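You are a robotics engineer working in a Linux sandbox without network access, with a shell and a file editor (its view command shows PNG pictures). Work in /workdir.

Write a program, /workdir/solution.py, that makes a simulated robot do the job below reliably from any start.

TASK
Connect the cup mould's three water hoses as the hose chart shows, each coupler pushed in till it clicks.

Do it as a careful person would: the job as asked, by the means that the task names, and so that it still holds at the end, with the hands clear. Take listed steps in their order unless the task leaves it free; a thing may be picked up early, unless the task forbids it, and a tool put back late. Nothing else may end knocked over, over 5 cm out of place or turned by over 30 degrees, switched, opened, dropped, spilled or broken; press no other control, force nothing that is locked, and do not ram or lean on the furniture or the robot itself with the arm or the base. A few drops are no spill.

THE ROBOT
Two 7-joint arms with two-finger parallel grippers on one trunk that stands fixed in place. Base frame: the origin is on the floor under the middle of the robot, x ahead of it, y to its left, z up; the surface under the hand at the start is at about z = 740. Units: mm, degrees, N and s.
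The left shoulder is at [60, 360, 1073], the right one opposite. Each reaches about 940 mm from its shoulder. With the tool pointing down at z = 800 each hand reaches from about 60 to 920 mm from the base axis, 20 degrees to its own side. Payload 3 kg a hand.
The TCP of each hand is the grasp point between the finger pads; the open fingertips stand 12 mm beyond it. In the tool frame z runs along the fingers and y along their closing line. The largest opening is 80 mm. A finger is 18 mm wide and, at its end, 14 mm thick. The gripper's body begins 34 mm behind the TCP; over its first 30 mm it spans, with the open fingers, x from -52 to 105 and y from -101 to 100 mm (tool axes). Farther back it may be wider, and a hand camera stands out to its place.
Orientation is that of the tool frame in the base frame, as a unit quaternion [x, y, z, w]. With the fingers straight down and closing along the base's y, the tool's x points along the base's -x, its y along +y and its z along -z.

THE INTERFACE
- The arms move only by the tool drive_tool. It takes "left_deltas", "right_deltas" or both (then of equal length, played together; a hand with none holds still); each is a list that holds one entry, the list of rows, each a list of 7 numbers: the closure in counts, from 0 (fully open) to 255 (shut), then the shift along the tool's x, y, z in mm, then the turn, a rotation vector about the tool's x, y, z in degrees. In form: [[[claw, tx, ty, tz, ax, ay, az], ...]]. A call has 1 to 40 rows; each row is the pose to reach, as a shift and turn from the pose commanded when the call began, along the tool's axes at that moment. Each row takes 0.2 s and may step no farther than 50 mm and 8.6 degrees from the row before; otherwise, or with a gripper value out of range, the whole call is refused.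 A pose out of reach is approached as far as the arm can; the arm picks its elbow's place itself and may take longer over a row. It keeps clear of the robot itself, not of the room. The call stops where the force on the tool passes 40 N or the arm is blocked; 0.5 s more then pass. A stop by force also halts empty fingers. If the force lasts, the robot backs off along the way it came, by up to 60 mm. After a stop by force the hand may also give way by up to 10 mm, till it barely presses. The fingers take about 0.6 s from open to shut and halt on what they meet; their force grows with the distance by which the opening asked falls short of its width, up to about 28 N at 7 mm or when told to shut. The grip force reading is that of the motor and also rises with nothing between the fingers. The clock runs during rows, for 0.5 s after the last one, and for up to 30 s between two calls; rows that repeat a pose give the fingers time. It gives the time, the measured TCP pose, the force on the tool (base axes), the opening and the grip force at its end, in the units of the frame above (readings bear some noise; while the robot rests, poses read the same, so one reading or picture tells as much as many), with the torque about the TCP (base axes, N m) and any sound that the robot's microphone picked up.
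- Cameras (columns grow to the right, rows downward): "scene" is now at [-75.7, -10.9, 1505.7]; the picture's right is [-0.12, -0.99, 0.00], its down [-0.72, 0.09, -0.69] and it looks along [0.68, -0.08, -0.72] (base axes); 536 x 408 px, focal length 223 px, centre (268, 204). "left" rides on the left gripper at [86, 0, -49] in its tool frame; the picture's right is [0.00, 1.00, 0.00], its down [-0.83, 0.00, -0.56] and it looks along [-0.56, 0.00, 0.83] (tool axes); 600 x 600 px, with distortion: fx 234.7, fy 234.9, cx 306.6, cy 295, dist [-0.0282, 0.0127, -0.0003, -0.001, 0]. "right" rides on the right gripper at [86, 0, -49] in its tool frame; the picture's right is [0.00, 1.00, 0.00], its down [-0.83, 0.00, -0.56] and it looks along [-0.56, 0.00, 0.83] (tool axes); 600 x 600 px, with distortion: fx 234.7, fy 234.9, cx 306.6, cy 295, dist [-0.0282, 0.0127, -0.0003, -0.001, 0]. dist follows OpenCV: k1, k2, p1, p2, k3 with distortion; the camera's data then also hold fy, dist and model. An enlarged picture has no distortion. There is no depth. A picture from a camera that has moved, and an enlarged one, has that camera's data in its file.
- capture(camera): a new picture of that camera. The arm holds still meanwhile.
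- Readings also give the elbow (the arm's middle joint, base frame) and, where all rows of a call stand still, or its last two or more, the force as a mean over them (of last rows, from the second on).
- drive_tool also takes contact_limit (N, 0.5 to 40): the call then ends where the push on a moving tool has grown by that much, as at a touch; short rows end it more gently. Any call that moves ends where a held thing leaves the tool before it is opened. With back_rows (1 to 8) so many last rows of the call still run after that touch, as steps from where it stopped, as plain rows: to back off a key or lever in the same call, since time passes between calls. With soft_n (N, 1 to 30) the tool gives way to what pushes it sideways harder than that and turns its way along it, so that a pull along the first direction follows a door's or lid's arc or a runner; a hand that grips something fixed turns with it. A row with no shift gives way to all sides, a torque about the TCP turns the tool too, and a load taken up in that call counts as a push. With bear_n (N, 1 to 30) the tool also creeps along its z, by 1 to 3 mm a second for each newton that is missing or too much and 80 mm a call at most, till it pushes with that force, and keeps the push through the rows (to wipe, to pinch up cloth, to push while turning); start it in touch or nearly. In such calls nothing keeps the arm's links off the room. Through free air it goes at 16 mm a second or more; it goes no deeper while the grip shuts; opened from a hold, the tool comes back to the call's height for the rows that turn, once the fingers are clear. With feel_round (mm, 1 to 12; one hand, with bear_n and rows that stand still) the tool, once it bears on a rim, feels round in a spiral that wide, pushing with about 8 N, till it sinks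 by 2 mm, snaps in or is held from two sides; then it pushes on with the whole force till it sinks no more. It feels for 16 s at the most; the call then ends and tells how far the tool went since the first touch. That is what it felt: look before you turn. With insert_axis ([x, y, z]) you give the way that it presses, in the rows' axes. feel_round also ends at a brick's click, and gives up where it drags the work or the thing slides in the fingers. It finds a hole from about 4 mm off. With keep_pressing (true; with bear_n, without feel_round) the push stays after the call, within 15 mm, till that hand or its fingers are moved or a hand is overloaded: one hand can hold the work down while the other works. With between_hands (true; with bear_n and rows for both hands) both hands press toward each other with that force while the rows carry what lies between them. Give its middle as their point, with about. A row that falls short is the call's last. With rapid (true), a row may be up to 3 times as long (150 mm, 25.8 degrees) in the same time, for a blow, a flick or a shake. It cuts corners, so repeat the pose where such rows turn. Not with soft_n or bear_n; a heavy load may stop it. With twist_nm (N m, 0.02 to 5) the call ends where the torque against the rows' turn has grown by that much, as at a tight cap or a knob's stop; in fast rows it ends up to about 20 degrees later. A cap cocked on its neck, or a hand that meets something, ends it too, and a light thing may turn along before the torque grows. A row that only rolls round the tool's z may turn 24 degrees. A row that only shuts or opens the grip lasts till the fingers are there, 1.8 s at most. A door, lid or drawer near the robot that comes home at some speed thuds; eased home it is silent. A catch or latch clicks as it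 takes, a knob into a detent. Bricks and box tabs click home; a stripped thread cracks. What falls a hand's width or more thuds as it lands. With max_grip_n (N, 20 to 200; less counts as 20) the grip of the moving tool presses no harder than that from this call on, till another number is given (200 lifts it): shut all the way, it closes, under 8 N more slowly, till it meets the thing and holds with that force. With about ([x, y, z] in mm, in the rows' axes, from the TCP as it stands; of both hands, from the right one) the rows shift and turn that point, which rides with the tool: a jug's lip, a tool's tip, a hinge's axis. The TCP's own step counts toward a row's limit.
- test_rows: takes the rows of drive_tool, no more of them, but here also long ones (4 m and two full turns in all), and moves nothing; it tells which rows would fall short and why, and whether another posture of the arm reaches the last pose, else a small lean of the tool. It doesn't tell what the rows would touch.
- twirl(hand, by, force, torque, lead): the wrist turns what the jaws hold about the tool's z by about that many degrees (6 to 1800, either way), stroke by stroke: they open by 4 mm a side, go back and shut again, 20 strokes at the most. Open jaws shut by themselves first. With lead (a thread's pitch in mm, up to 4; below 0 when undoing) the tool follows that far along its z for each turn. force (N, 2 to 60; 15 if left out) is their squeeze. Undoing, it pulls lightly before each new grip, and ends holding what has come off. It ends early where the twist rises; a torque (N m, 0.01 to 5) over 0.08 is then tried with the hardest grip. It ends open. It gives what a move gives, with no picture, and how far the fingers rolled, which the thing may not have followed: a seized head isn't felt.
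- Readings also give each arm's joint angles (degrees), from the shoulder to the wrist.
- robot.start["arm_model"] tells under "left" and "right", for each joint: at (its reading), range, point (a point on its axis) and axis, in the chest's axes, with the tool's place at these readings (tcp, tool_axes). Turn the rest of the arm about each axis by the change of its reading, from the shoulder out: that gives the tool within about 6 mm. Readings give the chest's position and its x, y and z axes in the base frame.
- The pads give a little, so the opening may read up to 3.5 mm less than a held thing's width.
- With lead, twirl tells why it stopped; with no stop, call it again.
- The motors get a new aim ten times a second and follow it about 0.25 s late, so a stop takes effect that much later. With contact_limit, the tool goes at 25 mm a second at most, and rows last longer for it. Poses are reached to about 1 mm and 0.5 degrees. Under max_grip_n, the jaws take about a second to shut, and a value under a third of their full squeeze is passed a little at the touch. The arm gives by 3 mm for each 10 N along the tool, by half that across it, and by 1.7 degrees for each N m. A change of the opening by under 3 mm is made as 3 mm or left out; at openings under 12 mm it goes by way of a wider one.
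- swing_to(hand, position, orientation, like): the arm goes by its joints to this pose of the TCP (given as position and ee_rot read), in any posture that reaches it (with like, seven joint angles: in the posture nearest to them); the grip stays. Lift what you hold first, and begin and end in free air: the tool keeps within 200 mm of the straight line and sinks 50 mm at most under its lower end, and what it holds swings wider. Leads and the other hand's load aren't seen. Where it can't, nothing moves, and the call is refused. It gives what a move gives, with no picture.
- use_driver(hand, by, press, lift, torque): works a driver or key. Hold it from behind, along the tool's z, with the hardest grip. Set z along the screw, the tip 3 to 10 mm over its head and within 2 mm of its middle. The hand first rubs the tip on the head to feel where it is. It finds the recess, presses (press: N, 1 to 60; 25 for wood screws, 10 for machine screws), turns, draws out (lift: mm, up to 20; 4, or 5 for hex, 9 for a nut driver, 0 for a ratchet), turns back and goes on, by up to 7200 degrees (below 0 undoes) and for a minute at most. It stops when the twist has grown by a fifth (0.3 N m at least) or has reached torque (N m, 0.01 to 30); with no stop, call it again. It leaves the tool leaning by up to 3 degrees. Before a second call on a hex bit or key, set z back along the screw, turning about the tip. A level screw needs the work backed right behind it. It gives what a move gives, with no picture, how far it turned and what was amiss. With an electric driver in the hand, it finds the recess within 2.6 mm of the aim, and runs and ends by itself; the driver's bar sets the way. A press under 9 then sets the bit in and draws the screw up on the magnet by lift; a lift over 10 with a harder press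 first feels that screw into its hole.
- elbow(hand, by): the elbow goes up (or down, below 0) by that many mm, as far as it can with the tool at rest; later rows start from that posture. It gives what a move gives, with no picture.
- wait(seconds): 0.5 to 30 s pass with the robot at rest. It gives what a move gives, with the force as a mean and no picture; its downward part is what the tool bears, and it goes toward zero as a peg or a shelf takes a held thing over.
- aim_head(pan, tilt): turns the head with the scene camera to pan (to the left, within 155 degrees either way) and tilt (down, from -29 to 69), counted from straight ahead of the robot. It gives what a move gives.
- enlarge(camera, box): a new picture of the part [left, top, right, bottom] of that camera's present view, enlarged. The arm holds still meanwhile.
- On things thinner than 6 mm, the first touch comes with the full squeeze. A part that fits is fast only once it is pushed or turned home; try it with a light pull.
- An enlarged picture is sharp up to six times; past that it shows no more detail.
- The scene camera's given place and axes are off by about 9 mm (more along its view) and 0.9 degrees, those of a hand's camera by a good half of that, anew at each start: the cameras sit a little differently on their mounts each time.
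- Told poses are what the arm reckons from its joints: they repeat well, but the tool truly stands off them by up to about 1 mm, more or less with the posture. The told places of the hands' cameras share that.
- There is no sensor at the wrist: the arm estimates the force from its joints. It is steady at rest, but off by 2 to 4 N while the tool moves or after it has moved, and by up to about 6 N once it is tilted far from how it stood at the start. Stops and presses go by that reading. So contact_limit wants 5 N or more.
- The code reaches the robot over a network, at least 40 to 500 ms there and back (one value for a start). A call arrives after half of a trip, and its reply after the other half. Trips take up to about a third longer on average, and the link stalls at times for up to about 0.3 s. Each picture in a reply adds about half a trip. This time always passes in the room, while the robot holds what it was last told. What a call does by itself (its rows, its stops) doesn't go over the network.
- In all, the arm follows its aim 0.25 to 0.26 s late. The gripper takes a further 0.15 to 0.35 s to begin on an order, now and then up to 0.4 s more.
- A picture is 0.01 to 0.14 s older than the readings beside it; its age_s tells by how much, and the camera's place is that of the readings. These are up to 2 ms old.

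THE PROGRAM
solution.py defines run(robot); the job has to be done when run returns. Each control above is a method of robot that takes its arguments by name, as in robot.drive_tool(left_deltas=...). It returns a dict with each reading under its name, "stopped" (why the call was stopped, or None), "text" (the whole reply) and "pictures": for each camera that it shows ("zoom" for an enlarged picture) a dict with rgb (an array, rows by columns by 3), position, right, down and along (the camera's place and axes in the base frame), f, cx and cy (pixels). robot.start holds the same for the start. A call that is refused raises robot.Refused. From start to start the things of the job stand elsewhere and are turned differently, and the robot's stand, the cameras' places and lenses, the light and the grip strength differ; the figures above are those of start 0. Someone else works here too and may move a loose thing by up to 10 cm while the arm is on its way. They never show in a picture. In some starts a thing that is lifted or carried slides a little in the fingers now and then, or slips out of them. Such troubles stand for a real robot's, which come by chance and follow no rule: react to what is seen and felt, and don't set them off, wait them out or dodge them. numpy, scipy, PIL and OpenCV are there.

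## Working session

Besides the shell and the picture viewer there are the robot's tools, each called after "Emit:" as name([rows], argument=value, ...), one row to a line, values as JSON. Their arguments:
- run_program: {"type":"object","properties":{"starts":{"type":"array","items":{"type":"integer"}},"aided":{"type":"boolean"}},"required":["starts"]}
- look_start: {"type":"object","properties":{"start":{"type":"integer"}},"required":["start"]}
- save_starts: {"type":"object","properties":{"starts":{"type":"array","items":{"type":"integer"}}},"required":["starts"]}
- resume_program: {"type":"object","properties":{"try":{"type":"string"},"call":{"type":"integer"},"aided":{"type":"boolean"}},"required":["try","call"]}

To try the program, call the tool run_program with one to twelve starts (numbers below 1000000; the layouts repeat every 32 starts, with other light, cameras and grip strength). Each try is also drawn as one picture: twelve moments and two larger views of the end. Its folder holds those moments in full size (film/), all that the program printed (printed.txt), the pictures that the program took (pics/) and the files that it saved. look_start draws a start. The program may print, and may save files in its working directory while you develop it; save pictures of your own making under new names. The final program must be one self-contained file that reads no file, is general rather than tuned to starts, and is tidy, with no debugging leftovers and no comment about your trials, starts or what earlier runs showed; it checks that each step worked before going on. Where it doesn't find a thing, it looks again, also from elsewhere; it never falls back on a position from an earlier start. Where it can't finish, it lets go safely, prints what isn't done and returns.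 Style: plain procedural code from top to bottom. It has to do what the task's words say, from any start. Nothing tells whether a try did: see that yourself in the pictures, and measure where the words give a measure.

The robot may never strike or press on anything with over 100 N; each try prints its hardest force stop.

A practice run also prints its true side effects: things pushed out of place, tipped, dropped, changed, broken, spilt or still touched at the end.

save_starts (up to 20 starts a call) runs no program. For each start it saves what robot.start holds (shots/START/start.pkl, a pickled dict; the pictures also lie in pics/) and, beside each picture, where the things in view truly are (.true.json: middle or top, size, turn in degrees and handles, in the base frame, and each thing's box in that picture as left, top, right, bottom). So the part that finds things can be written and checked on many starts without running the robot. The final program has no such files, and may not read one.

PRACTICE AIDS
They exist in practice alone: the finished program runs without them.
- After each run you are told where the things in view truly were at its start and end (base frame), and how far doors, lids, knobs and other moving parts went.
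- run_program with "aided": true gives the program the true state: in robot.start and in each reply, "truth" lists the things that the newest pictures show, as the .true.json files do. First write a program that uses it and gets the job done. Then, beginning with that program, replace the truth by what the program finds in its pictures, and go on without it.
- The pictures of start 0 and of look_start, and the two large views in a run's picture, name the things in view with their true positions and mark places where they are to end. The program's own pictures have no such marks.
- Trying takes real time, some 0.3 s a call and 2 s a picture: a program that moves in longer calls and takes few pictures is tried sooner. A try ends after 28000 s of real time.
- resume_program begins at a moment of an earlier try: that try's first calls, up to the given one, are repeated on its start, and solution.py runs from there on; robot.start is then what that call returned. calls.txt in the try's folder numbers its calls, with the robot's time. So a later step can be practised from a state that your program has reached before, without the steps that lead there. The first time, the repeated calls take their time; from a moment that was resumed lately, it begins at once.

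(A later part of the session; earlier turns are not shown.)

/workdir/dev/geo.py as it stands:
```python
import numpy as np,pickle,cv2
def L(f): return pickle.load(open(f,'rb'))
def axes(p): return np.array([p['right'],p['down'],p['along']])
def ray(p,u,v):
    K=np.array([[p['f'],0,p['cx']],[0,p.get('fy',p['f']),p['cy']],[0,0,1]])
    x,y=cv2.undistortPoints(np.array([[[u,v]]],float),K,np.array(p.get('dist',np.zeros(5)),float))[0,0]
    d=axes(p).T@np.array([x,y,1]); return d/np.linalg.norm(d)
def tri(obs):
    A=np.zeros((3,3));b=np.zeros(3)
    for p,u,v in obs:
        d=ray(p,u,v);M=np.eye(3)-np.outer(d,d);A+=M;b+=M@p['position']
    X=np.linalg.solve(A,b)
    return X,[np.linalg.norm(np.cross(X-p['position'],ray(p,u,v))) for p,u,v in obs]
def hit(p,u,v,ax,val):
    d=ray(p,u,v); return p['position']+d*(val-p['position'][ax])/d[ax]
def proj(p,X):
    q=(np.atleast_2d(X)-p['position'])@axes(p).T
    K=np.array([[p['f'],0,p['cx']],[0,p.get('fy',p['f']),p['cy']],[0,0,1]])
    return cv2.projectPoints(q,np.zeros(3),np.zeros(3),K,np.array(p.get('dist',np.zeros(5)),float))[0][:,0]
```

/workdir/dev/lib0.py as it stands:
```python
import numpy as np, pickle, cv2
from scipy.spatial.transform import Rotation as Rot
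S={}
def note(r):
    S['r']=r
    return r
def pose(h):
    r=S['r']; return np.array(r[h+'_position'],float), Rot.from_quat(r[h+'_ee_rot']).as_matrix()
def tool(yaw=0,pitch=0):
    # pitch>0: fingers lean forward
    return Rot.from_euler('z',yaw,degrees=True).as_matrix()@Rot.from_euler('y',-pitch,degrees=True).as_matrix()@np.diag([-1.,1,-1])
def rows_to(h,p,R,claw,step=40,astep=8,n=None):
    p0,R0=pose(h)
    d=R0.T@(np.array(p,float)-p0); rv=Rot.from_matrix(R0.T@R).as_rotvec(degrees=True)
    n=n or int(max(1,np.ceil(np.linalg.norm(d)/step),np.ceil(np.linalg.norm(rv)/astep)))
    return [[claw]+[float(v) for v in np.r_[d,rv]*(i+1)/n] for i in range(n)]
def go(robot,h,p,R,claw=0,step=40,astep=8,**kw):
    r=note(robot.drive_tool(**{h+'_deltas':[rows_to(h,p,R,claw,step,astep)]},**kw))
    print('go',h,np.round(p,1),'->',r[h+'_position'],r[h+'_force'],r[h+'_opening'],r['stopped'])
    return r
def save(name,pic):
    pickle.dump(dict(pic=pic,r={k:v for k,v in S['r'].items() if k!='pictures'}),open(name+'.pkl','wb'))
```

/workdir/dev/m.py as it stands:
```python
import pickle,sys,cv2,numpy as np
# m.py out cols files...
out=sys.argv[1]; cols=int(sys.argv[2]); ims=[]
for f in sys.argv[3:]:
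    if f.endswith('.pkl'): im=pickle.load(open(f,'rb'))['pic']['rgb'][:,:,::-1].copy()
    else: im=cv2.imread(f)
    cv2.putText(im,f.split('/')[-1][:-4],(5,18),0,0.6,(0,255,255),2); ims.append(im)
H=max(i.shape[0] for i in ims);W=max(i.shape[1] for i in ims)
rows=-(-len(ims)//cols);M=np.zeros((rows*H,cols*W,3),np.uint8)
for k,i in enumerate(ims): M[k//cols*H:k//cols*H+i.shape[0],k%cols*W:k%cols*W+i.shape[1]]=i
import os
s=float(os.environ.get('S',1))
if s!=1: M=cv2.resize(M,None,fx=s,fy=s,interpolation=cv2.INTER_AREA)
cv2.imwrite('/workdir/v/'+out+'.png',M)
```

View /workdir/v/a.png

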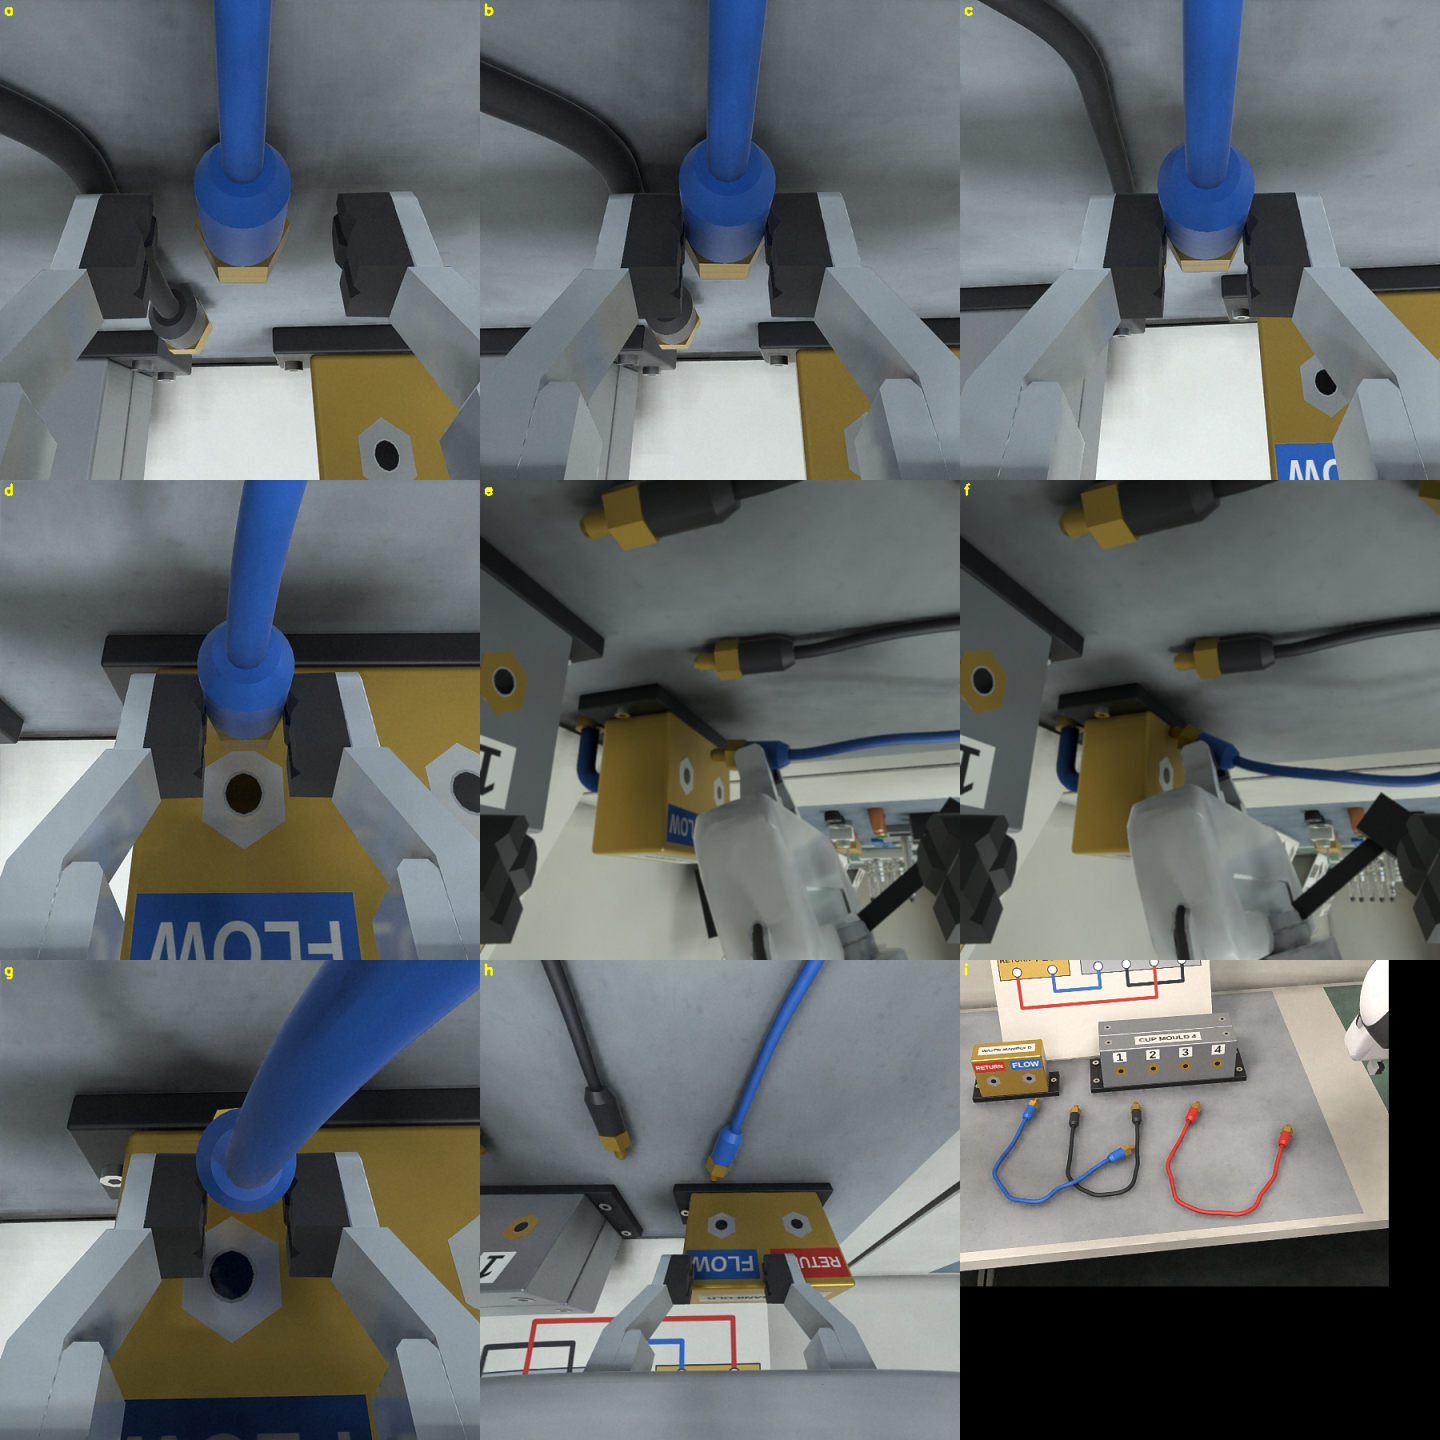

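```bash
cd /workdir/dev; cat > lay.py <<'E'
from geo import *
import json
np.set_printoptions(precision=0,suppress=True)
def blobs(m,amin=4):
    n,l,s,c=cv2.connectedComponentsWithStats(m.astype(np.uint8)); return [(c[i],s[i,4]) for i in range(1,n) if s[i,4]>=amin]
out={}
for i in range(32):
    s=L(f'/workdir/shots/{i}/start.pkl'); res=[]
    for c,p in s['pictures'].items():
        im=p['rgb'].astype(np.float32)+8; R,G,B=im[...,0],im[...,1],im[...,2]
        red=(R>1.6*G); blue=(B>1.5*R); yel=(G>1.4*B)&(R>G)&(R<1.6*G)
        for cr,ar in blobs(red):
            for cb,ab in blobs(blue):
                a=hit(p,*cr,2,818);b=hit(p,*cb,2,818)
                if abs(np.linalg.norm(a-b)-64)<10 and a[1]-b[1]>50:
                    m=(a+b)/2
                    q=proj(p,[m+[0,0,-30],m+[0,0,-55],m+[0,20,-55],m+[0,-20,-55]]).round().astype(int)
                    if q.min()>=0 and q[:,0].max()<im.shape[1] and q[:,1].max()<im.shape[0] and yel[q[:,1],q[:,0]].mean()>0.7:
                        res.append((c,m[:2],round(np.degrees(np.arctan2(-(a-b)[0],(a-b)[1])))))
    print(i,*[f'{c} {m} {y}' for c,m,y in res])
E
python3 lay.py
```

```text
0 left [777. 181.] 0
1 scene [747. 179.] 1 right [742. 197.] 0 left [737. 179.] 0
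2 scene [809. 192.] -4 right [777. 170.] -1 left [776. 180.] 0
3 right [794. 286.] 1 left [792. 278.] -1
4 scene [714. 289.] 2 right [722. 269.] -5 left [733. 275.] -2
5 scene [745.  64.] -1 right [728.  63.] -1 left [723.  75.] 1
6 scene [744. 241.] -1 right [724. 226.] 0 left [726. 228.] 0
7 right [784. 157.] 0 left [790. 133.] 0
8 scene [741. 279.] -2 left [726. 283.] -1
9 right [746. 183.] 0 left [721. 177.] 0
10 left [733. 176.] -1
11 scene [740. 191.] -3 right [739. 192.] 0 right [741. 187.] 3 left [727. 184.] -1
12 scene [734. 109.] -2 right [728. 124.] -1 left [732. 137.] 0
13 scene [820. 125.] -2 right [791. 142.] -1 left [784. 129.] -2
14 scene [735. 243.] 2 left [735. 232.] -1
15 right [747. 135.] -2 left [736. 128.] -1
16 left [728. 180.] -5
17 scene [727. 237.] 5 right [728. 223.] 0 left [732. 229.] 0
18 scene [719. 243.] 1 right [738. 240.] -3 right [742. 238.] 4 left [734. 228.] 1
19 left [686. 279.] -3 left [687. 282.] -2 left [688. 288.] 0
20 right [727.  80.] 0 left [729.  78.] -3 left [731.  84.] 0 left [730.  80.] -1
21 scene [731. 237.] 0 right [721. 221.] -2 left [724. 230.] -1
22 right [735. 146.] -1 left [732. 122.] 7
23 left [771. 283.] 3
24 scene [792. 199.] 4 right [794. 195.] -1 left [770. 181.] 0
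25 scene [787. 194.] 1 left [736. 188.] 0
26 scene [805. 287.] 3 right [779. 274.] -8 right [788. 274.] 8 left [780. 278.] -2 left [780. 277.] 0
27 right [730. 127.] -1 left [734. 130.] -1
28 right [744. 113.] 1 left [744.  89.] 0
29 right [730. 227.] 2 left [738. 227.] -1
30 right [784.  73.] 1 left [777.  84.] 0
31 right [725. 239.] -1 right [730. 237.] 6 left [725. 224.] 0 left [725. 250.] 1
```

```bash
cd /workdir; cat dev/lib0.py > solution.py; sed -n '/^def axes/,$p' dev/geo.py >> solution.py; cat >> solution.py <<'E'
def blobs(m,amin=4):
    n,l,s,c=cv2.connectedComponentsWithStats(m.astype(np.uint8)); return [(c[i],s[i,4]) for i in range(1,n) if s[i,4]>=amin]
def manifold(p):
        im=p['rgb'].astype(np.float32)+8; R,G,B=im[...,0],im[...,1],im[...,2]
        red=(R>1.6*G); blue=(B>1.5*R); yel=(G>1.4*B)&(R>G)&(R<1.6*G)
        for cr,ar in blobs(red):
            for cb,ab in blobs(blue):
                a=hit(p,*cr,2,818);b=hit(p,*cb,2,818)
                if abs(np.linalg.norm(a-b)-64)<10 and a[1]-b[1]>50:
                    m=(a+b)/2
                    q=proj(p,[m+[0,0,-30],m+[0,0,-55],m+[0,20,-55],m+[0,-20,-55]]).round().astype(int)
                    if q.min()>=0 and q[:,0].max()<im.shape[1] and q[:,1].max()<im.shape[0] and yel[q[:,1],q[:,0]].mean()>0.7: return m
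def shot(robot,h,n,box=[0,0,600,600]):
    r=robot.enlarge(camera=h,box=box); S['r']['truth']=r['truth']; save(n,r['pictures']['zoom']); return r
def run(robot):
    note(robot.start)
    m=manifold(robot.start['pictures']['left']); m[2]=785
    c=m+[0,-174,0]
    T=[t for t in robot.start['truth'] if 'coupler' in t['name']]
    H={t['name'][:3]:np.array(t['corners']) for t in robot.start['truth'] if t['name'].endswith(' hose')}
    go(robot,'right',[450,-480,1050],tool())
    for h,sg in (('left',1),('right',-1)):
        cc=c+[0,sg*40,0]
        for k,(d,yaw,pitch) in enumerate([([-200,0,200],0,0),([-140,sg*110,110],-sg*35,15),([-90,0,70],0,35),([-140,-sg*90,110],sg*35,15),([-100,0,90],0,0),([-220,0,80],0,25)]):
            go(robot,h,cc+d,tool(yaw,pitch)); shot(robot,h,f'cal_{h}{k}')
        go(robot,h,c+[-150,0,260],tool(0,-22)); shot(robot,h,f'sur_{h}')
        r=robot.test_rows(**{h+'_deltas':[[[0,0,0,0,0,0,170],[0,-600,0,0,0,0,170]]]}); print({k:v for k,v in r.items() if k!='truth'})
        r=robot.test_rows(**{h+'_deltas':[[[0,0,0,10,0,0,10]]]}); print({k:v for k,v in r.items() if k!='truth'})
        for k,t in enumerate(T):
            if k%2!=(h=='right'): continue
            p=np.array(t['centre']); cs=H[t['name'][:3]]; e=cs[np.argmin(np.linalg.norm(cs-p,axis=1))]
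            yaw=np.degrees(np.arctan2(*(p-e)[1::-1]))
            if abs(yaw)>100: yaw=0
            a=np.array([np.cos(np.radians(yaw)),np.sin(np.radians(yaw)),0])
            go(robot,h,p+a*35+[0,0,105],tool(yaw,-15)); shot(robot,h,f'top_{h}{k}',[156,100,456,400])
            go(robot,h,p-a*12+[0,0,65],tool(yaw,15),claw=130); shot(robot,h,f'hov_{h}{k}',[206,170,406,370])
            go(robot,h,p-a*12+[0,0,120],tool(yaw,15))
        go(robot,h,[450,sg*480,1050],tool())
E
```

```text
(no output)
```

Emit:
run_program(starts=[0,1,6,10,12,17], aided=true)

```text
start 0: the program ran to its end; ended at 86 s after 65 calls; force stops 0; side effects: none; picture: runs/007_start0/film.png
truly, at the start (base frame, mm): blue hose middle [484.0, 64.0, 746.0]; blue coupler middle [604.0, 106.0, 749.0], turned -7.0 degrees; blue coupler middle [589.0, -9.0, 750.0], turned 176.0 degrees; black hose middle [595.0, 18.0, 745.0]; black coupler middle [710.0, 69.0, 749.0], turned -2.0 degrees; black coupler middle [706.0, -41.0, 749.0], turned -1.0 degrees; red hose middle [544.0, -162.0, 745.0]; red coupler middle [697.0, -145.0, 749.0], turned -22.0 degrees; red coupler middle [619.0, -296.0, 749.0], turned -41.0 degrees; steel dowel middle [640.0, -605.0, 768.0], turned -90.0 degrees; steel dowel middle [696.0, -605.0, 768.0], turned -90.0 degrees; finger pad middle [558.0, -616.0, 755.0], turned -90.0 degrees; dowel block middle [668.0, -605.0, 751.0], turned -90.0 degrees
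truly, at the end (base frame, mm): blue hose middle [484.0, 64.0, 746.0]; blue coupler middle [604.0, 106.0, 749.0], turned -7.0 degrees; blue coupler middle [589.0, -9.0, 750.0], turned 176.0 degrees; black hose middle [595.0, 18.0, 745.0]; black coupler middle [710.0, 69.0, 749.0], turned -2.0 degrees; black coupler middle [706.0, -41.0, 749.0], turned -1.0 degrees; red hose middle [544.0, -162.0, 745.0]; red coupler middle [697.0, -145.0, 749.0], turned -22.0 degrees; red coupler middle [619.0, -296.0, 749.0], turned -41.0 degrees; finger pad middle [558.0, -616.0, 755.0], turned -90.0 degrees; steel dowel middle [640.0, -605.0, 768.0], turned -90.0 degrees; dowel block middle [668.0, -605.0, 751.0], turned -90.0 degrees; steel dowel middle [696.0, -605.0, 768.0], turned -90.0 degrees; gripper finger middle [558.0, -728.0, 780.0], turned 90.0 degrees; riser block middle [598.0, 770.0, 762.0], turned -90.0 degrees
, -0.7] 80.0 None
go left [745.   67.5 854. ] -> [744.7, 67.2, 853.6] [-0.7, 0.1, 0.9] 80.0 None
go left [698.   69.5 814. ] -> [697.9, 69.7, 813.7] [0.1, -1.9, 0.8] 39.0 None
go left [698.   69.5 869. ] -> [698.1, 70.2, 868.9] [1.4, -2.6, -1.3] 80.0 None
go left [ 727.7 -161.8  854. ] -> [717.0, -80.4, 859.8] [-0.7, -0.9, -0.5] 80.0 None
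go left [ 686.5 -139.3  814. ] -> [686.2, -138.1, 814.3] [0.6, -1.1, 1.4] 39.0 None
go left [ 686.5 -139.3  869. ] -> [686.6, -139.4, 868.5] [1.4, -1.5, 0.1] 79.5 None
go left [ 450  480 1050] -> [450.4, 479.9, 1049.1] [-1.0, -0.1, -0.7] 79.5 None
go right [577.  -33.3 985. ] -> [577.4, -32.9, 985.3] [-1.2, -1.0, -1.3] 80.0 None
go right [ 637.  -143.3  895. ] -> [637.2, -144.1, 894.9] [-1.3, -0.3, -2.2] 80.0 None
go right [687.  -33.3 855. ] -> [687.9, -34.3, 853.7] [-0.8, -2.1, -2.5] 80.0 None
go right [637.   56.7 895. ] -> [636.5, 56.9, 895.2] [-0.9, -1.7, -2.6] 80.0 None
go right [677.  -33.3 875. ] -> [676.9, -32.4, 875.4] [-1.9, 0.0, -1.8] 80.0 None
go right [557.  -33.3 865. ] -> [557.7, -33.0, 864.2] [-1.0, -1.1, -2.1] 80.0 None
go right [ 627.     6.7 1045. ] -> [626.4, 6.2, 1045.8] [-0.5, 0.6, -2.6] 80.0 None
{'stopped': None, 'text': 'right hand would fall short: row 1, 2 (row 1: joint 7 at its end (1 is at the shoulder); short by 0.0 mm and 58.0 degrees; no clear posture reaches the last pose from here)', 'right hand would fall short': 'row 1, 2 (row 1: joint 7 at its end (1 is at the shoulder); short by 0.0 mm and 58.0 degrees; no clear posture reaches the last pose from here)', 'pictures': {}}
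{'stopped': None, 'text': 'every row is in reach', 'every row is in reach': '', 'pictures': {}}
go right [623.5 -14.8 855. ] -> [623.4, -16.1, 854.6] [-2.1, 0.5, -2.0] 80.0 None
go right [577.2  -7.  815. ] -> [577.3, -6.6, 815.2] [-1.6, -1.6, -2.8] 39.0 None
go right [577.2  -7.  870. ] -> [576.6, -6.9, 870.5] [-1.6, -2.8, -3.0] 79.5 None
go right [741.  -42.5 854. ] -> [741.1, -43.6, 853.0] [-2.8, -0.9, -1.2] 79.5 None
go right [694.  -40.5 814. ] -> [694.7, -39.6, 814.0] [-0.2, 1.1, -1.8] 39.5 None
go right [694.  -40.5 869. ] -> [692.7, -41.5, 868.9] [-1.4, -2.2, -1.2] 79.5 None
go right [ 650.3 -311.7  854. ] -> [652.5, -311.0, 854.4] [-1.4, 0.7, -1.1] 79.5 None
go right [ 608.3 -290.6  814. ] -> [607.8, -291.3, 814.1] [-1.5, -2.1, -2.4] 39.5 None
go right [ 608.3 -290.6  869. ] -> [609.1, -290.8, 869.3] [-1.1, 0.7, -1.3] 79.5 None
go right [ 450 -480 1050] -> [449.5, -480.0, 1048.9] [-0.9, -1.1, -1.3] 79.5 None

start 1: the program ran to its end; ended at 82 s after 65 calls; force stops 0; side effects: none; picture: runs/007_start1/film.png
truly, at the start (base frame, mm): blue hose middle [521.0, 245.0, 745.0]; blue coupler middle [646.0, 263.0, 749.0], turned -17.0 degrees; blue coupler middle [613.0, 159.0, 749.0], turned -19.0 degrees; black hose middle [512.0, 138.0, 748.0]; black coupler middle [617.0, 102.0, 750.0], turned -121.0 degrees; black coupler middle [623.0, 133.0, 749.0], turned -144.0 degrees; red hose middle [499.0, -95.0, 745.0]; red coupler middle [652.0, -92.0, 749.0], turned -33.0 degrees; red coupler middle [561.0, -234.0, 749.0], turned -32.0 degrees
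truly, at the end (base frame, mm): blue hose middle [521.0, 245.0, 745.0]; blue coupler middle [646.0, 263.0, 749.0], turned -17.0 degrees; blue coupler middle [613.0, 159.0, 749.0], turned -19.0 degrees; black hose middle [512.0, 138.0, 748.0]; black coupler middle [617.0, 102.0, 750.0], turned -121.0 degrees; black coupler middle [623.0, 133.0, 749.0], turned -144.0 degrees; red hose middle [499.0, -95.0, 745.0]; red coupler middle [652.0, -92.0, 749.0], turned -33.0 degrees; red coupler middle [561.0, -234.0, 749.0], turned -32.0 degrees; finger pad middle [508.0, -616.0, 755.0], turned -90.0 degrees; steel dowel middle [590.0, -605.0, 768.0], turned -90.0 degrees; dowel block middle [618.0, -605.0, 751.0], turned -90.0 degrees; steel dowel middle [646.0, -605.0, 768.0], turned -90.0 degrees; gripper finger middle [508.0, -728.0, 780.0], turned 90.0 degrees; riser block middle [548.0, 770.0, 762.0], turned -90.0 degrees
.7] [0.3, -2.0, -2.8] 80.1 None
go left [651.9 104.9 855. ] -> [651.1, 105.7, 856.0] [-0.4, -2.3, -2.3] 80.1 None
go left [605. 101. 815.] -> [606.2, 101.2, 814.9] [-0.7, -1.4, 0.5] 39.5 None
go left [605. 101. 870.] -> [604.4, 101.6, 869.7] [-0.5, -1.0, -1.3] 79.6 None
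go left [ 681.3 -111.1  854. ] -> [673.8, -90.9, 856.3] [0.9, -2.3, 0.5] 79.6 None
go left [641.9 -85.5 814. ] -> [642.7, -85.2, 814.6] [0.4, -0.8, -3.0] 39.5 None
go left [641.9 -85.5 869. ] -> [641.3, -85.9, 868.8] [-0.7, -0.1, -2.6] 79.6 None
go left [ 450  480 1050] -> [450.9, 480.0, 1048.6] [2.0, -2.4, -1.0] 79.6 None
go right [536.8 -35.3 985. ] -> [538.1, -34.9, 985.4] [-0.3, -0.2, 0.3] 80.1 None
go right [ 596.8 -145.3  895. ] -> [596.0, -145.4, 894.7] [-1.3, -1.1, 0.3] 80.1 None
go right [646.8 -35.3 855. ] -> [647.8, -36.6, 854.4] [-0.6, -1.0, -0.8] 80.1 None
go right [596.8  54.7 895. ] -> [596.5, 54.8, 895.1] [-0.3, -0.5, -1.0] 80.1 None
go right [636.8 -35.3 875. ] -> [636.7, -35.2, 875.2] [-0.1, 1.0, 0.1] 80.1 None
go right [516.8 -35.3 865. ] -> [517.1, -34.1, 865.5] [-0.9, -1.0, -1.8] 80.1 None
go right [ 586.8    4.7 1045. ] -> [586.7, 4.0, 1045.6] [-0.2, -0.7, 0.6] 80.1 None
{'stopped': None, 'text': 'right hand would fall short: row 1, 2 (row 1: joint 7 at its end (1 is at the shoulder); short by 1.0 mm and 52.0 degrees; no clear posture reaches the last pose from here)', 'right hand would fall short': 'row 1, 2 (row 1: joint 7 at its end (1 is at the shoulder); short by 1.0 mm and 52.0 degrees; no clear posture reaches the last pose from here)', 'pictures': {}}
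{'stopped': None, 'text': 'every row is in reach', 'every row is in reach': '', 'pictures': {}}
go right [646.6 149.2 854. ] -> [646.2, 147.7, 852.8] [-0.7, -0.9, 1.2] 80.1 None
go right [601.5 162.4 814. ] -> [603.0, 164.0, 815.1] [-1.6, -0.7, -1.5] 39.3 None
go right [601.5 162.4 869. ] -> [600.6, 161.9, 868.7] [-0.7, -0.6, -1.5] 80.1 None
go right [654.9 118.5 854. ] -> [654.9, 119.6, 854.9] [-2.2, -0.6, 0.5] 80.1 None
go right [612.1 138.  814. ] -> [612.1, 136.8, 812.8] [-0.3, -0.4, -1.4] 39.3 None
go right [612.1 138.  869. ] -> [612.4, 138.0, 869.1] [0.9, -0.3, -1.1] 80.1 None
go right [ 591.4 -251.4  854. ] -> [592.3, -251.3, 856.1] [0.6, -0.5, 0.0] 80.1 None
go right [ 550.6 -228.   814. ] -> [550.2, -227.4, 813.7] [-1.6, 1.1, -1.7] 39.5 None
go right [ 550.6 -228.   869. ] -> [550.7, -228.6, 869.1] [-0.6, 0.6, -0.5] 79.6 None
go right [ 450 -480 1050] -> [448.6, -479.5, 1050.0] [0.4, 0.2, 0.2] 79.6 None

start 6: the program ran to its end; ended at 69 s after 65 calls; force stops 0; side effects: none; picture: runs/007_start6/film.png
truly, at the start (base frame, mm): blue hose middle [504.0, 221.0, 745.0]; blue coupler middle [603.0, 299.0, 749.0], turned 13.0 degrees; blue coupler middle [626.0, 191.0, 749.0], turned 10.0 degrees; black hose middle [523.0, -70.0, 747.0]; black coupler middle [627.0, -5.0, 749.0], turned -9.0 degrees; black coupler middle [643.0, -103.0, 749.0], turned -30.0 degrees; red hose middle [535.0, -157.0, 745.0]; red coupler middle [656.0, -62.0, 749.0], turned 7.0 degrees; red coupler middle [670.0, -231.0, 749.0], turned -8.0 degrees
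truly, at the end (base frame, mm): blue hose middle [504.0, 221.0, 745.0]; blue coupler middle [603.0, 299.0, 749.0], turned 13.0 degrees; blue coupler middle [626.0, 191.0, 749.0], turned 10.0 degrees; black hose middle [523.0, -70.0, 747.0]; black coupler middle [627.0, -5.0, 749.0], turned -9.0 degrees; black coupler middle [643.0, -103.0, 749.0], turned -30.0 degrees; red hose middle [535.0, -157.0, 745.0]; red coupler middle [656.0, -62.0, 749.0], turned 7.0 degrees; red coupler middle [670.0, -231.0, 749.0], turned -8.0 degrees; finger pad middle [508.0, -566.0, 755.0], turned -90.0 degrees; steel dowel middle [590.0, -555.0, 768.0], turned -90.0 degrees; dowel block middle [618.0, -555.0, 751.0], turned -90.0 degrees; steel dowel middle [646.0, -555.0, 768.0], turned -90.0 degrees; gripper finger middle [508.0, -679.0, 780.0], turned 90.0 degrees
1.5, 296.7, 868.7] [-1.0, -0.9, -1.2] 79.5 None
go left [661.9  -2.1 854. ] -> [662.3, -1.5, 855.9] [0.1, 0.1, -0.6] 79.5 None
go left [615.  -6. 814.] -> [615.9, -6.7, 814.1] [0.5, -1.2, -1.2] 39.5 None
go left [615.  -6. 869.] -> [614.8, -5.6, 869.0] [0.3, -0.5, -0.6] 79.5 None
go left [690.9 -59.2 854. ] -> [690.5, -59.2, 854.5] [0.7, 0.4, -0.5] 79.5 None
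go left [644. -63. 814.] -> [644.5, -63.5, 814.2] [-1.2, -0.6, 0.6] 39.5 None
go left [644. -63. 869.] -> [643.3, -62.7, 868.9] [-0.6, -1.5, -0.6] 79.5 None
go left [ 450  480 1050] -> [446.5, 479.4, 1050.1] [0.1, -1.2, -0.1] 79.5 None
go right [525.9  13.8 985. ] -> [525.6, 14.4, 985.0] [-0.7, -1.5, -0.1] 80.0 None
go right [585.9 -96.2 895. ] -> [586.2, -95.4, 895.3] [-1.7, -0.8, 0.0] 80.0 None
go right [635.9  13.8 855. ] -> [637.2, 11.7, 853.8] [0.2, -1.0, -2.0] 80.0 None
go right [585.9 103.8 895. ] -> [585.9, 103.5, 895.6] [0.7, -2.2, 1.6] 80.0 None
go right [625.9  13.8 875. ] -> [625.8, 14.6, 875.3] [0.4, -1.8, -0.1] 80.0 None
go right [505.9  13.8 865. ] -> [506.5, 13.8, 865.6] [0.9, -1.0, 0.7] 80.0 None
go right [ 575.9   53.8 1045. ] -> [575.3, 55.4, 1045.4] [-0.1, -0.6, -1.3] 80.0 None
{'stopped': None, 'text': 'right hand would fall short: row 1, 2 (row 1: joint 7 at its end (1 is at the shoulder); short by 0.0 mm and 60.0 degrees; no clear posture reaches the last pose from here)', 'right hand would fall short': 'row 1, 2 (row 1: joint 7 at its end (1 is at the shoulder); short by 0.0 mm and 60.0 degrees; no clear posture reaches the last pose from here)', 'pictures': {}}
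{'stopped': None, 'text': 'every row is in reach', 'every row is in reach': '', 'pictures': {}}
go right [660.3 198.1 854. ] -> [619.7, 130.5, 942.2] [0.6, -2.1, -2.2] 80.0 None
go right [614.3 188.6 814. ] -> [614.7, 188.3, 812.9] [-0.7, -1.3, -2.3] 39.2 None
go right [614.3 188.6 869. ] -> [614.1, 188.9, 869.1] [-0.7, -1.9, -0.9] 80.0 None
go right [677.3 -95.9 854. ] -> [678.6, -94.3, 855.0] [1.9, -0.8, -0.2] 80.0 None
go right [ 631.3 -105.4  814. ] -> [631.2, -106.3, 813.6] [-0.3, -0.7, 2.7] 39.5 None
go right [ 631.3 -105.4  869. ] -> [630.9, -105.3, 869.1] [-1.1, -0.2, 0.3] 79.5 None
go right [ 704.9 -228.2  854. ] -> [704.4, -227.5, 854.6] [0.8, -1.0, -1.6] 79.5 None
go right [ 658. -232.  814.] -> [658.7, -232.6, 813.7] [-0.2, -1.2, -0.2] 39.5 None
go right [ 658. -232.  869.] -> [658.0, -232.3, 869.0] [-0.4, -0.7, -2.3] 79.5 None
go right [ 450 -480 1050] -> [451.8, -480.2, 1049.5] [-0.3, -0.7, -1.5] 79.5 None

start 10: the program ran to its end; ended at 102 s after 65 calls; force stops 0; side effects: none; picture: runs/007_start10/film.png
truly, at the start (base frame, mm): blue hose middle [461.0, 155.0, 745.0]; blue coupler middle [579.0, 199.0, 749.0], turned -5.0 degrees; blue coupler middle [568.0, 89.0, 749.0], turned -8.0 degrees; black hose middle [554.0, -13.0, 745.0]; black coupler middle [648.0, 70.0, 749.0], turned 16.0 degrees; black coupler middle [677.0, -36.0, 749.0], turned 18.0 degrees; red hose middle [461.0, -160.0, 745.0]; red coupler middle [594.0, -161.0, 749.0], turned -39.0 degrees; red coupler middle [564.0, -259.0, 749.0], turned -29.0 degrees; steel dowel middle [590.0, -605.0, 768.0], turned -90.0 degrees; steel dowel middle [646.0, -605.0, 768.0], turned -90.0 degrees; dowel block middle [618.0, -605.0, 751.0], turned -90.0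 degrees; finger pad middle [508.0, -616.0, 755.0], turned -90.0 degrees
truly, at the end (base frame, mm): blue hose middle [461.0, 155.0, 745.0]; blue coupler middle [579.0, 199.0, 749.0], turned -5.0 degrees; blue coupler middle [568.0, 89.0, 749.0], turned -8.0 degrees; black hose middle [554.0, -13.0, 745.0]; black coupler middle [648.0, 70.0, 749.0], turned 16.0 degrees; black coupler middle [677.0, -36.0, 749.0], turned 18.0 degrees; red hose middle [461.0, -160.0, 745.0]; red coupler middle [594.0, -161.0, 749.0], turned -39.0 degrees; red coupler middle [564.0, -259.0, 749.0], turned -29.0 degrees; finger pad middle [508.0, -616.0, 755.0], turned -90.0 degrees; steel dowel middle [590.0, -605.0, 768.0], turned -90.0 degrees; dowel block middle [618.0, -605.0, 751.0], turned -90.0 degrees; steel dowel middle [646.0, -605.0, 768.0], turned -90.0 degrees; gripper finger middle [508.0, -729.0, 780.0], turned 90.0 degrees; riser block middle [548.0, 770.0, 762.0], turned -90.0 degrees
567.0, 200.0, 868.7] [1.1, -2.0, 0.0] 80.0 None
go left [682.   78.5 854. ] -> [681.8, 78.1, 853.6] [-0.2, -2.6, 0.7] 80.0 None
go left [636.4  67.1 814. ] -> [636.3, 67.6, 814.0] [1.7, 0.2, 0.2] 38.9 None
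go left [636.4  67.1 869. ] -> [636.2, 66.9, 869.6] [2.5, -1.2, -0.2] 80.0 None
go left [ 622.7 -181.1  854. ] -> [624.7, -152.9, 856.2] [2.3, -1.0, 0.7] 80.0 None
go left [ 584.2 -154.1  814. ] -> [584.6, -154.6, 814.8] [2.6, -1.3, 1.9] 39.2 None
go left [ 584.2 -154.1  869. ] -> [584.0, -153.4, 867.9] [-0.2, -1.8, -1.4] 80.0 None
go left [ 450  480 1050] -> [449.3, 479.7, 1050.4] [2.6, -2.2, -0.7] 80.0 None
go right [532.5 -37.7 985. ] -> [531.5, -38.8, 985.6] [-0.5, 0.5, 0.3] 80.0 None
go right [ 592.5 -147.7  895. ] -> [593.5, -146.2, 895.3] [1.1, -0.1, -0.1] 80.0 None
go right [642.5 -37.7 855. ] -> [641.9, -37.3, 854.0] [1.0, 1.3, -0.2] 80.0 None
go right [592.5  52.3 895. ] -> [593.2, 51.3, 894.9] [-0.3, 0.9, 1.1] 80.0 None
go right [632.5 -37.7 875. ] -> [632.4, -37.5, 875.4] [0.0, 0.8, -0.9] 80.0 None
go right [512.5 -37.7 865. ] -> [511.7, -37.2, 864.8] [1.3, 1.2, -1.7] 80.0 None
go right [ 582.5    2.3 1045. ] -> [583.4, 2.6, 1043.6] [-1.5, 0.3, 1.6] 80.0 None
{'stopped': None, 'text': 'right hand would fall short: row 1, 2 (row 1: joint 7 at its end (1 is at the shoulder); short by 0.0 mm and 51.0 degrees; no clear posture reaches the last pose from here)', 'right hand would fall short': 'row 1, 2 (row 1: joint 7 at its end (1 is at the shoulder); short by 0.0 mm and 51.0 degrees; no clear posture reaches the last pose from here)', 'pictures': {}}
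{'stopped': None, 'text': 'every row is in reach', 'every row is in reach': '', 'pictures': {}}
go right [602.8  84.8 854. ] -> [603.4, 85.4, 854.4] [-1.0, 0.6, 1.3] 80.0 None
go right [556.1  90.4 814. ] -> [555.9, 90.9, 813.9] [0.6, 1.0, 0.0] 39.4 None
go right [556.1  90.4 869. ] -> [555.8, 90.9, 869.8] [1.2, 0.3, -0.5] 79.4 None
go right [710.9 -27.2 854. ] -> [711.6, -27.6, 853.9] [-3.4, 0.4, 3.7] 79.4 None
go right [665.4 -39.  814. ] -> [665.3, -39.1, 813.5] [0.4, 1.7, 0.4] 39.4 None
go right [665.4 -39.  869. ] -> [665.7, -38.7, 868.6] [0.5, 0.8, -0.4] 79.4 None
go right [ 598.  -267.5  854. ] -> [597.1, -267.3, 855.5] [-1.5, 1.1, 1.2] 79.4 None
go right [ 552.4 -256.1  814. ] -> [553.2, -256.5, 812.6] [0.9, -0.6, 0.0] 39.4 None
go right [ 552.4 -256.1  869. ] -> [552.1, -256.0, 869.7] [0.2, 1.5, -0.3] 79.4 None
go right [ 450 -480 1050] -> [449.6, -479.8, 1049.4] [-0.1, 1.2, 1.1] 79.4 None

start 12: the program ran to its end; ended at 85 s after 65 calls; force stops 0; side effects: none; picture: runs/007_start12/film.png
truly, at the start (base frame, mm): blue hose middle [411.0, -12.0, 745.0]; blue coupler middle [515.0, 71.0, 749.0], turned 28.0 degrees; blue coupler middle [529.0, -83.0, 757.0], turned -19.0 degrees; black hose middle [469.0, -112.0, 749.0]; black coupler middle [594.0, -107.0, 749.0], turned -95.0 degrees; black coupler middle [557.0, -195.0, 750.0], turned 166.0 degrees; red hose middle [503.0, -209.0, 745.0]; red coupler middle [655.0, -183.0, 749.0], turned -24.0 degrees; red coupler middle [586.0, -338.0, 749.0], turned -24.0 degrees; hose chart middle [937.0, -70.0, 873.0], turned -90.0 degrees
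truly, at the end (base frame, mm): blue hose middle [411.0, -12.0, 745.0]; blue coupler middle [515.0, 71.0, 749.0], turned 28.0 degrees; blue coupler middle [529.0, -83.0, 757.0], turned -19.0 degrees; black hose middle [469.0, -112.0, 749.0]; black coupler middle [594.0, -107.0, 749.0], turned -95.0 degrees; black coupler middle [557.0, -195.0, 750.0], turned 166.0 degrees; red hose middle [503.0, -209.0, 745.0]; red coupler middle [655.0, -183.0, 749.0], turned -24.0 degrees; red coupler middle [586.0, -338.0, 749.0], turned -24.0 degrees; finger pad middle [508.0, -666.0, 755.0], turned -90.0 degrees; steel dowel middle [590.0, -655.0, 768.0], turned -90.0 degrees; dowel block middle [618.0, -655.0, 751.0], turned -90.0 degrees; steel dowel middle [646.0, -655.0, 768.0], turned -90.0 degrees; riser block middle [548.0, 720.0, 762.0], turned -90.0 degrees; gripper finger middle [508.0, -778.0, 780.0], turned 90.0 degrees; riser block middle [548.0, 795.0, 762.0], turned -90.0 degrees
] 79.9 None
go left [ 626.1 -121.   854. ] -> [625.4, -121.7, 854.8] [-0.6, 0.2, 1.4] 79.9 None
go left [ 583.  -102.2  814. ] -> [583.0, -102.8, 813.3] [-0.9, 0.2, -0.8] 38.9 None
go left [ 583.  -102.2  869. ] -> [583.6, -101.5, 869.2] [-0.4, 0.4, -0.3] 79.6 None
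go left [ 687.1 -197.   854. ] -> [650.4, -164.2, 859.2] [0.0, -0.1, 0.0] 79.6 None
go left [ 644.  -178.2  814. ] -> [644.2, -178.3, 813.8] [0.0, 0.1, -1.3] 39.6 None
go left [ 644.  -178.2  869. ] -> [643.4, -178.1, 868.7] [-0.6, 0.8, -0.4] 79.6 None
go left [ 450  480 1050] -> [453.4, 479.6, 1052.2] [0.4, 0.3, 0.4] 79.6 None
go right [531.6 -76.6 985. ] -> [531.9, -75.9, 984.9] [-0.4, 0.4, 1.7] 80.0 None
go right [ 591.6 -186.6  895. ] -> [592.5, -186.5, 895.0] [-1.1, 1.4, 1.2] 80.0 None
go right [641.6 -76.6 855. ] -> [642.6, -77.4, 855.7] [0.4, -1.3, 0.1] 80.0 None
go right [591.6  13.4 895. ] -> [590.8, 14.1, 894.7] [0.7, -0.2, -0.6] 80.0 None
go right [631.6 -76.6 875. ] -> [631.7, -76.4, 874.4] [-1.0, 1.4, 0.4] 80.0 None
go right [511.6 -76.6 865. ] -> [511.7, -76.4, 864.5] [0.5, -1.1, -0.6] 80.0 None
go right [ 581.6  -36.6 1045. ] -> [581.7, -36.8, 1045.1] [-0.6, 1.2, 3.0] 80.0 None
{'stopped': None, 'text': 'right hand would fall short: row 1, 2 (row 1: joint 7 at its end (1 is at the shoulder); short by 0.0 mm and 45.0 degrees; no clear posture reaches the last pose from here)', 'right hand would fall short': 'row 1, 2 (row 1: joint 7 at its end (1 is at the shoulder); short by 0.0 mm and 45.0 degrees; no clear posture reaches the last pose from here)', 'pictures': {}}
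{'stopped': None, 'text': 'every row is in reach', 'every row is in reach': '', 'pictures': {}}
go right [563.7 -87.3 862. ] -> [564.2, -86.8, 862.4] [-1.2, 2.0, 2.1] 80.0 None
go right [517.1 -81.5 822. ] -> [516.7, -81.7, 821.8] [-0.8, -1.2, 0.7] 39.6 None
go right [517.1 -81.5 877. ] -> [517.2, -81.4, 875.8] [-0.2, -0.9, 0.6] 79.6 None
go right [ 590.6 -204.8  855. ] -> [590.9, -205.1, 856.0] [-1.2, 0.9, 0.0] 79.6 None
go right [ 545.5 -191.6  815. ] -> [545.7, -191.8, 815.3] [0.0, 0.5, -0.1] 39.6 None
go right [ 545.5 -191.6  870. ] -> [545.2, -191.5, 869.2] [-0.7, -1.2, -0.6] 79.6 None
go right [ 618.1 -352.   854. ] -> [618.4, -351.6, 854.1] [-0.5, 0.3, 1.5] 79.6 None
go right [ 575.  -333.2  814. ] -> [575.8, -333.7, 814.0] [-1.1, 0.9, 0.1] 39.6 None
go right [ 575.  -333.2  869. ] -> [574.3, -333.0, 868.8] [-0.2, 0.5, 0.0] 79.6 None
go right [ 450 -480 1050] -> [449.6, -477.6, 1050.8] [0.1, 0.6, 0.5] 79.6 None

start 17: the program ran to its end; ended at 72 s after 65 calls; force stops 0; side effects: none; picture: runs/007_start17/film.png
truly, at the start (base frame, mm): blue hose middle [482.0, 78.0, 745.0]; blue coupler middle [575.0, 156.0, 749.0], turned 12.0 degrees; blue coupler middle [609.0, 56.0, 749.0], turned -15.0 degrees; black hose middle [497.0, 106.0, 754.0]; black coupler middle [630.0, 101.0, 751.0], turned 125.0 degrees; black coupler middle [544.0, -20.0, 750.0], turned 133.0 degrees; red hose middle [529.0, -241.0, 745.0]; red coupler middle [612.0, -111.0, 749.0], turned 29.0 degrees; red coupler middle [681.0, -267.0, 749.0], turned 10.0 degrees; hose chart middle [936.0, 23.0, 873.0], turned -91.0 degrees
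truly, at the end (base frame, mm): blue hose middle [482.0, 78.0, 745.0]; blue coupler middle [575.0, 156.0, 749.0], turned 12.0 degrees; blue coupler middle [609.0, 56.0, 749.0], turned -15.0 degrees; black hose middle [497.0, 106.0, 754.0]; black coupler middle [630.0, 101.0, 751.0], turned 125.0 degrees; black coupler middle [544.0, -20.0, 750.0], turned 133.0 degrees; red hose middle [529.0, -241.0, 745.0]; red coupler middle [612.0, -111.0, 749.0], turned 29.0 degrees; red coupler middle [681.0, -267.0, 749.0], turned 10.0 degrees; finger pad middle [508.0, -566.0, 755.0], turned -90.0 degrees; steel dowel middle [590.0, -555.0, 768.0], turned -90.0 degrees; dowel block middle [618.0, -555.0, 751.0], turned -90.0 degrees; steel dowel middle [646.0, -555.0, 768.0], turned -90.0 degrees; gripper finger middle [508.0, -679.0, 780.0], turned 90.0 degrees
 868.2] [1.0, 0.4, -0.2] 80.0 None
go left [661.3  85.3 856. ] -> [661.3, 84.8, 857.4] [-0.4, 0.8, -1.5] 80.0 None
go left [619.3 106.4 816. ] -> [619.4, 106.0, 815.6] [0.2, 0.0, 0.4] 39.8 None
go left [619.3 106.4 871. ] -> [619.0, 106.2, 870.5] [-0.8, 0.3, -1.1] 79.6 None
go left [643.9 -96.5 854. ] -> [643.7, -96.3, 853.3] [-1.0, 0.7, -1.2] 79.6 None
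go left [ 601.1 -116.   814. ] -> [601.1, -115.6, 815.1] [0.0, 0.0, -0.4] 39.8 None
go left [ 601.1 -116.   869. ] -> [600.8, -115.8, 868.9] [0.1, 1.0, -1.0] 79.6 None
go left [ 450  480 1050] -> [451.4, 478.4, 1051.5] [-0.5, -0.2, -1.2] 79.6 None
go right [532.4  15.  985. ] -> [532.0, 15.1, 985.2] [-1.4, -0.5, -0.4] 80.0 None
go right [592.4 -95.  895. ] -> [593.1, -94.2, 895.4] [0.6, -0.5, 0.6] 80.0 None
go right [642.4  15.  855. ] -> [641.9, 14.2, 855.2] [0.9, -1.7, -0.4] 80.0 None
go right [592.4 105.  895. ] -> [592.9, 104.9, 894.0] [0.9, -1.0, -0.8] 80.0 None
go right [632.4  15.  875. ] -> [632.0, 15.8, 875.9] [0.0, -0.9, -1.0] 80.0 None
go right [512.4  15.  865. ] -> [513.8, 14.9, 864.7] [0.7, -1.1, -1.4] 80.0 None
go right [ 582.4   55.  1045. ] -> [582.1, 55.5, 1044.3] [-1.3, -0.6, 0.7] 80.0 None
{'stopped': None, 'text': 'right hand would fall short: row 1, 2 (row 1: joint 7 at its end (1 is at the shoulder); short by 1.0 mm and 61.0 degrees; no clear posture reaches the last pose from here)', 'right hand would fall short': 'row 1, 2 (row 1: joint 7 at its end (1 is at the shoulder); short by 1.0 mm and 61.0 degrees; no clear posture reaches the last pose from here)', 'pictures': {}}
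{'stopped': None, 'text': 'every row is in reach', 'every row is in reach': '', 'pictures': {}}
go right [643.   64.5 854. ] -> [642.6, 65.4, 854.7] [-1.4, 0.0, -0.2] 80.0 None
go right [597.4  53.1 814. ] -> [597.6, 52.0, 814.5] [0.1, -2.0, -1.4] 38.6 None
go right [597.4  53.1 869. ] -> [597.1, 53.2, 868.7] [0.2, -1.6, -0.9] 79.6 None
go right [568.  -45.4 855. ] -> [568.7, -45.2, 855.3] [-0.8, -0.8, -0.4] 79.6 None
go right [535.8 -11.3 815. ] -> [536.0, -12.3, 814.4] [1.2, -0.5, 1.0] 39.8 None
go right [535.8 -11.3 870. ] -> [535.2, -10.5, 869.7] [-1.0, -1.5, -0.3] 79.6 None
go right [ 713.1 -253.   854. ] -> [713.6, -252.1, 853.4] [-1.9, 1.2, -0.6] 79.6 None
go right [ 670.  -271.8  814. ] -> [670.4, -271.6, 814.5] [0.6, -2.2, -1.7] 39.8 None
go right [ 670.  -271.8  869. ] -> [670.3, -272.6, 868.0] [-0.2, -2.5, -1.6] 79.6 None
go right [ 450 -480 1050] -> [449.6, -479.2, 1049.6] [-0.8, -1.4, -0.5] 79.6 None
```

```bash
cd /workdir/runs; ls; grep -v '^go' 007*/printed.txt | head -4 | cut -c1-1200
```

```text
002_start1
004_start0
005_start0
006_start0
007_start0
007_start1
007_start10
007_start12
007_start17
007_start6
007_start0/printed.txt:{'stopped': None, 'text': 'left hand would fall short: row 2 (row 2: the arm is stretched; short by 543.0 mm and 0.0 degrees; no clear posture reaches the last pose from here)', 'left hand would fall short': 'row 2 (row 2: the arm is stretched; short by 543.0 mm and 0.0 degrees; no clear posture reaches the last pose from here)', 'pictures': {}}
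007_start0/printed.txt:{'stopped': None, 'text': 'every row is in reach', 'every row is in reach': '', 'pictures': {}}
007_start0/printed.txt:{'stopped': None, 'text': 'right hand would fall short: row 1, 2 (row 1: joint 7 at its end (1 is at the shoulder); short by 0.0 mm and 58.0 degrees; no clear posture reaches the last pose from here)', 'right hand would fall short': 'row 1, 2 (row 1: joint 7 at its end (1 is at the shoulder); short by 0.0 mm and 58.0 degrees; no clear posture reaches the last pose from here)', 'pictures': {}}
007_start0/printed.txt:{'stopped': None, 'text': 'every row is in reach', 'every row is in reach': '', 'pictures': {}}
```

```bash
cd /workdir/runs/; S=0.75 python3 /workdir/dev/m.py a 4 007_start1/cal_left?.pkl 007_start1/sur_left.pkl 007_start12/sur_right.pkl 007_start1/top_right3.pkl 007_start1/hov_right3.pkl 007_start12/top_right1.pkl 007_start10/hov_left2.pkl
```

```text
(no output)
```

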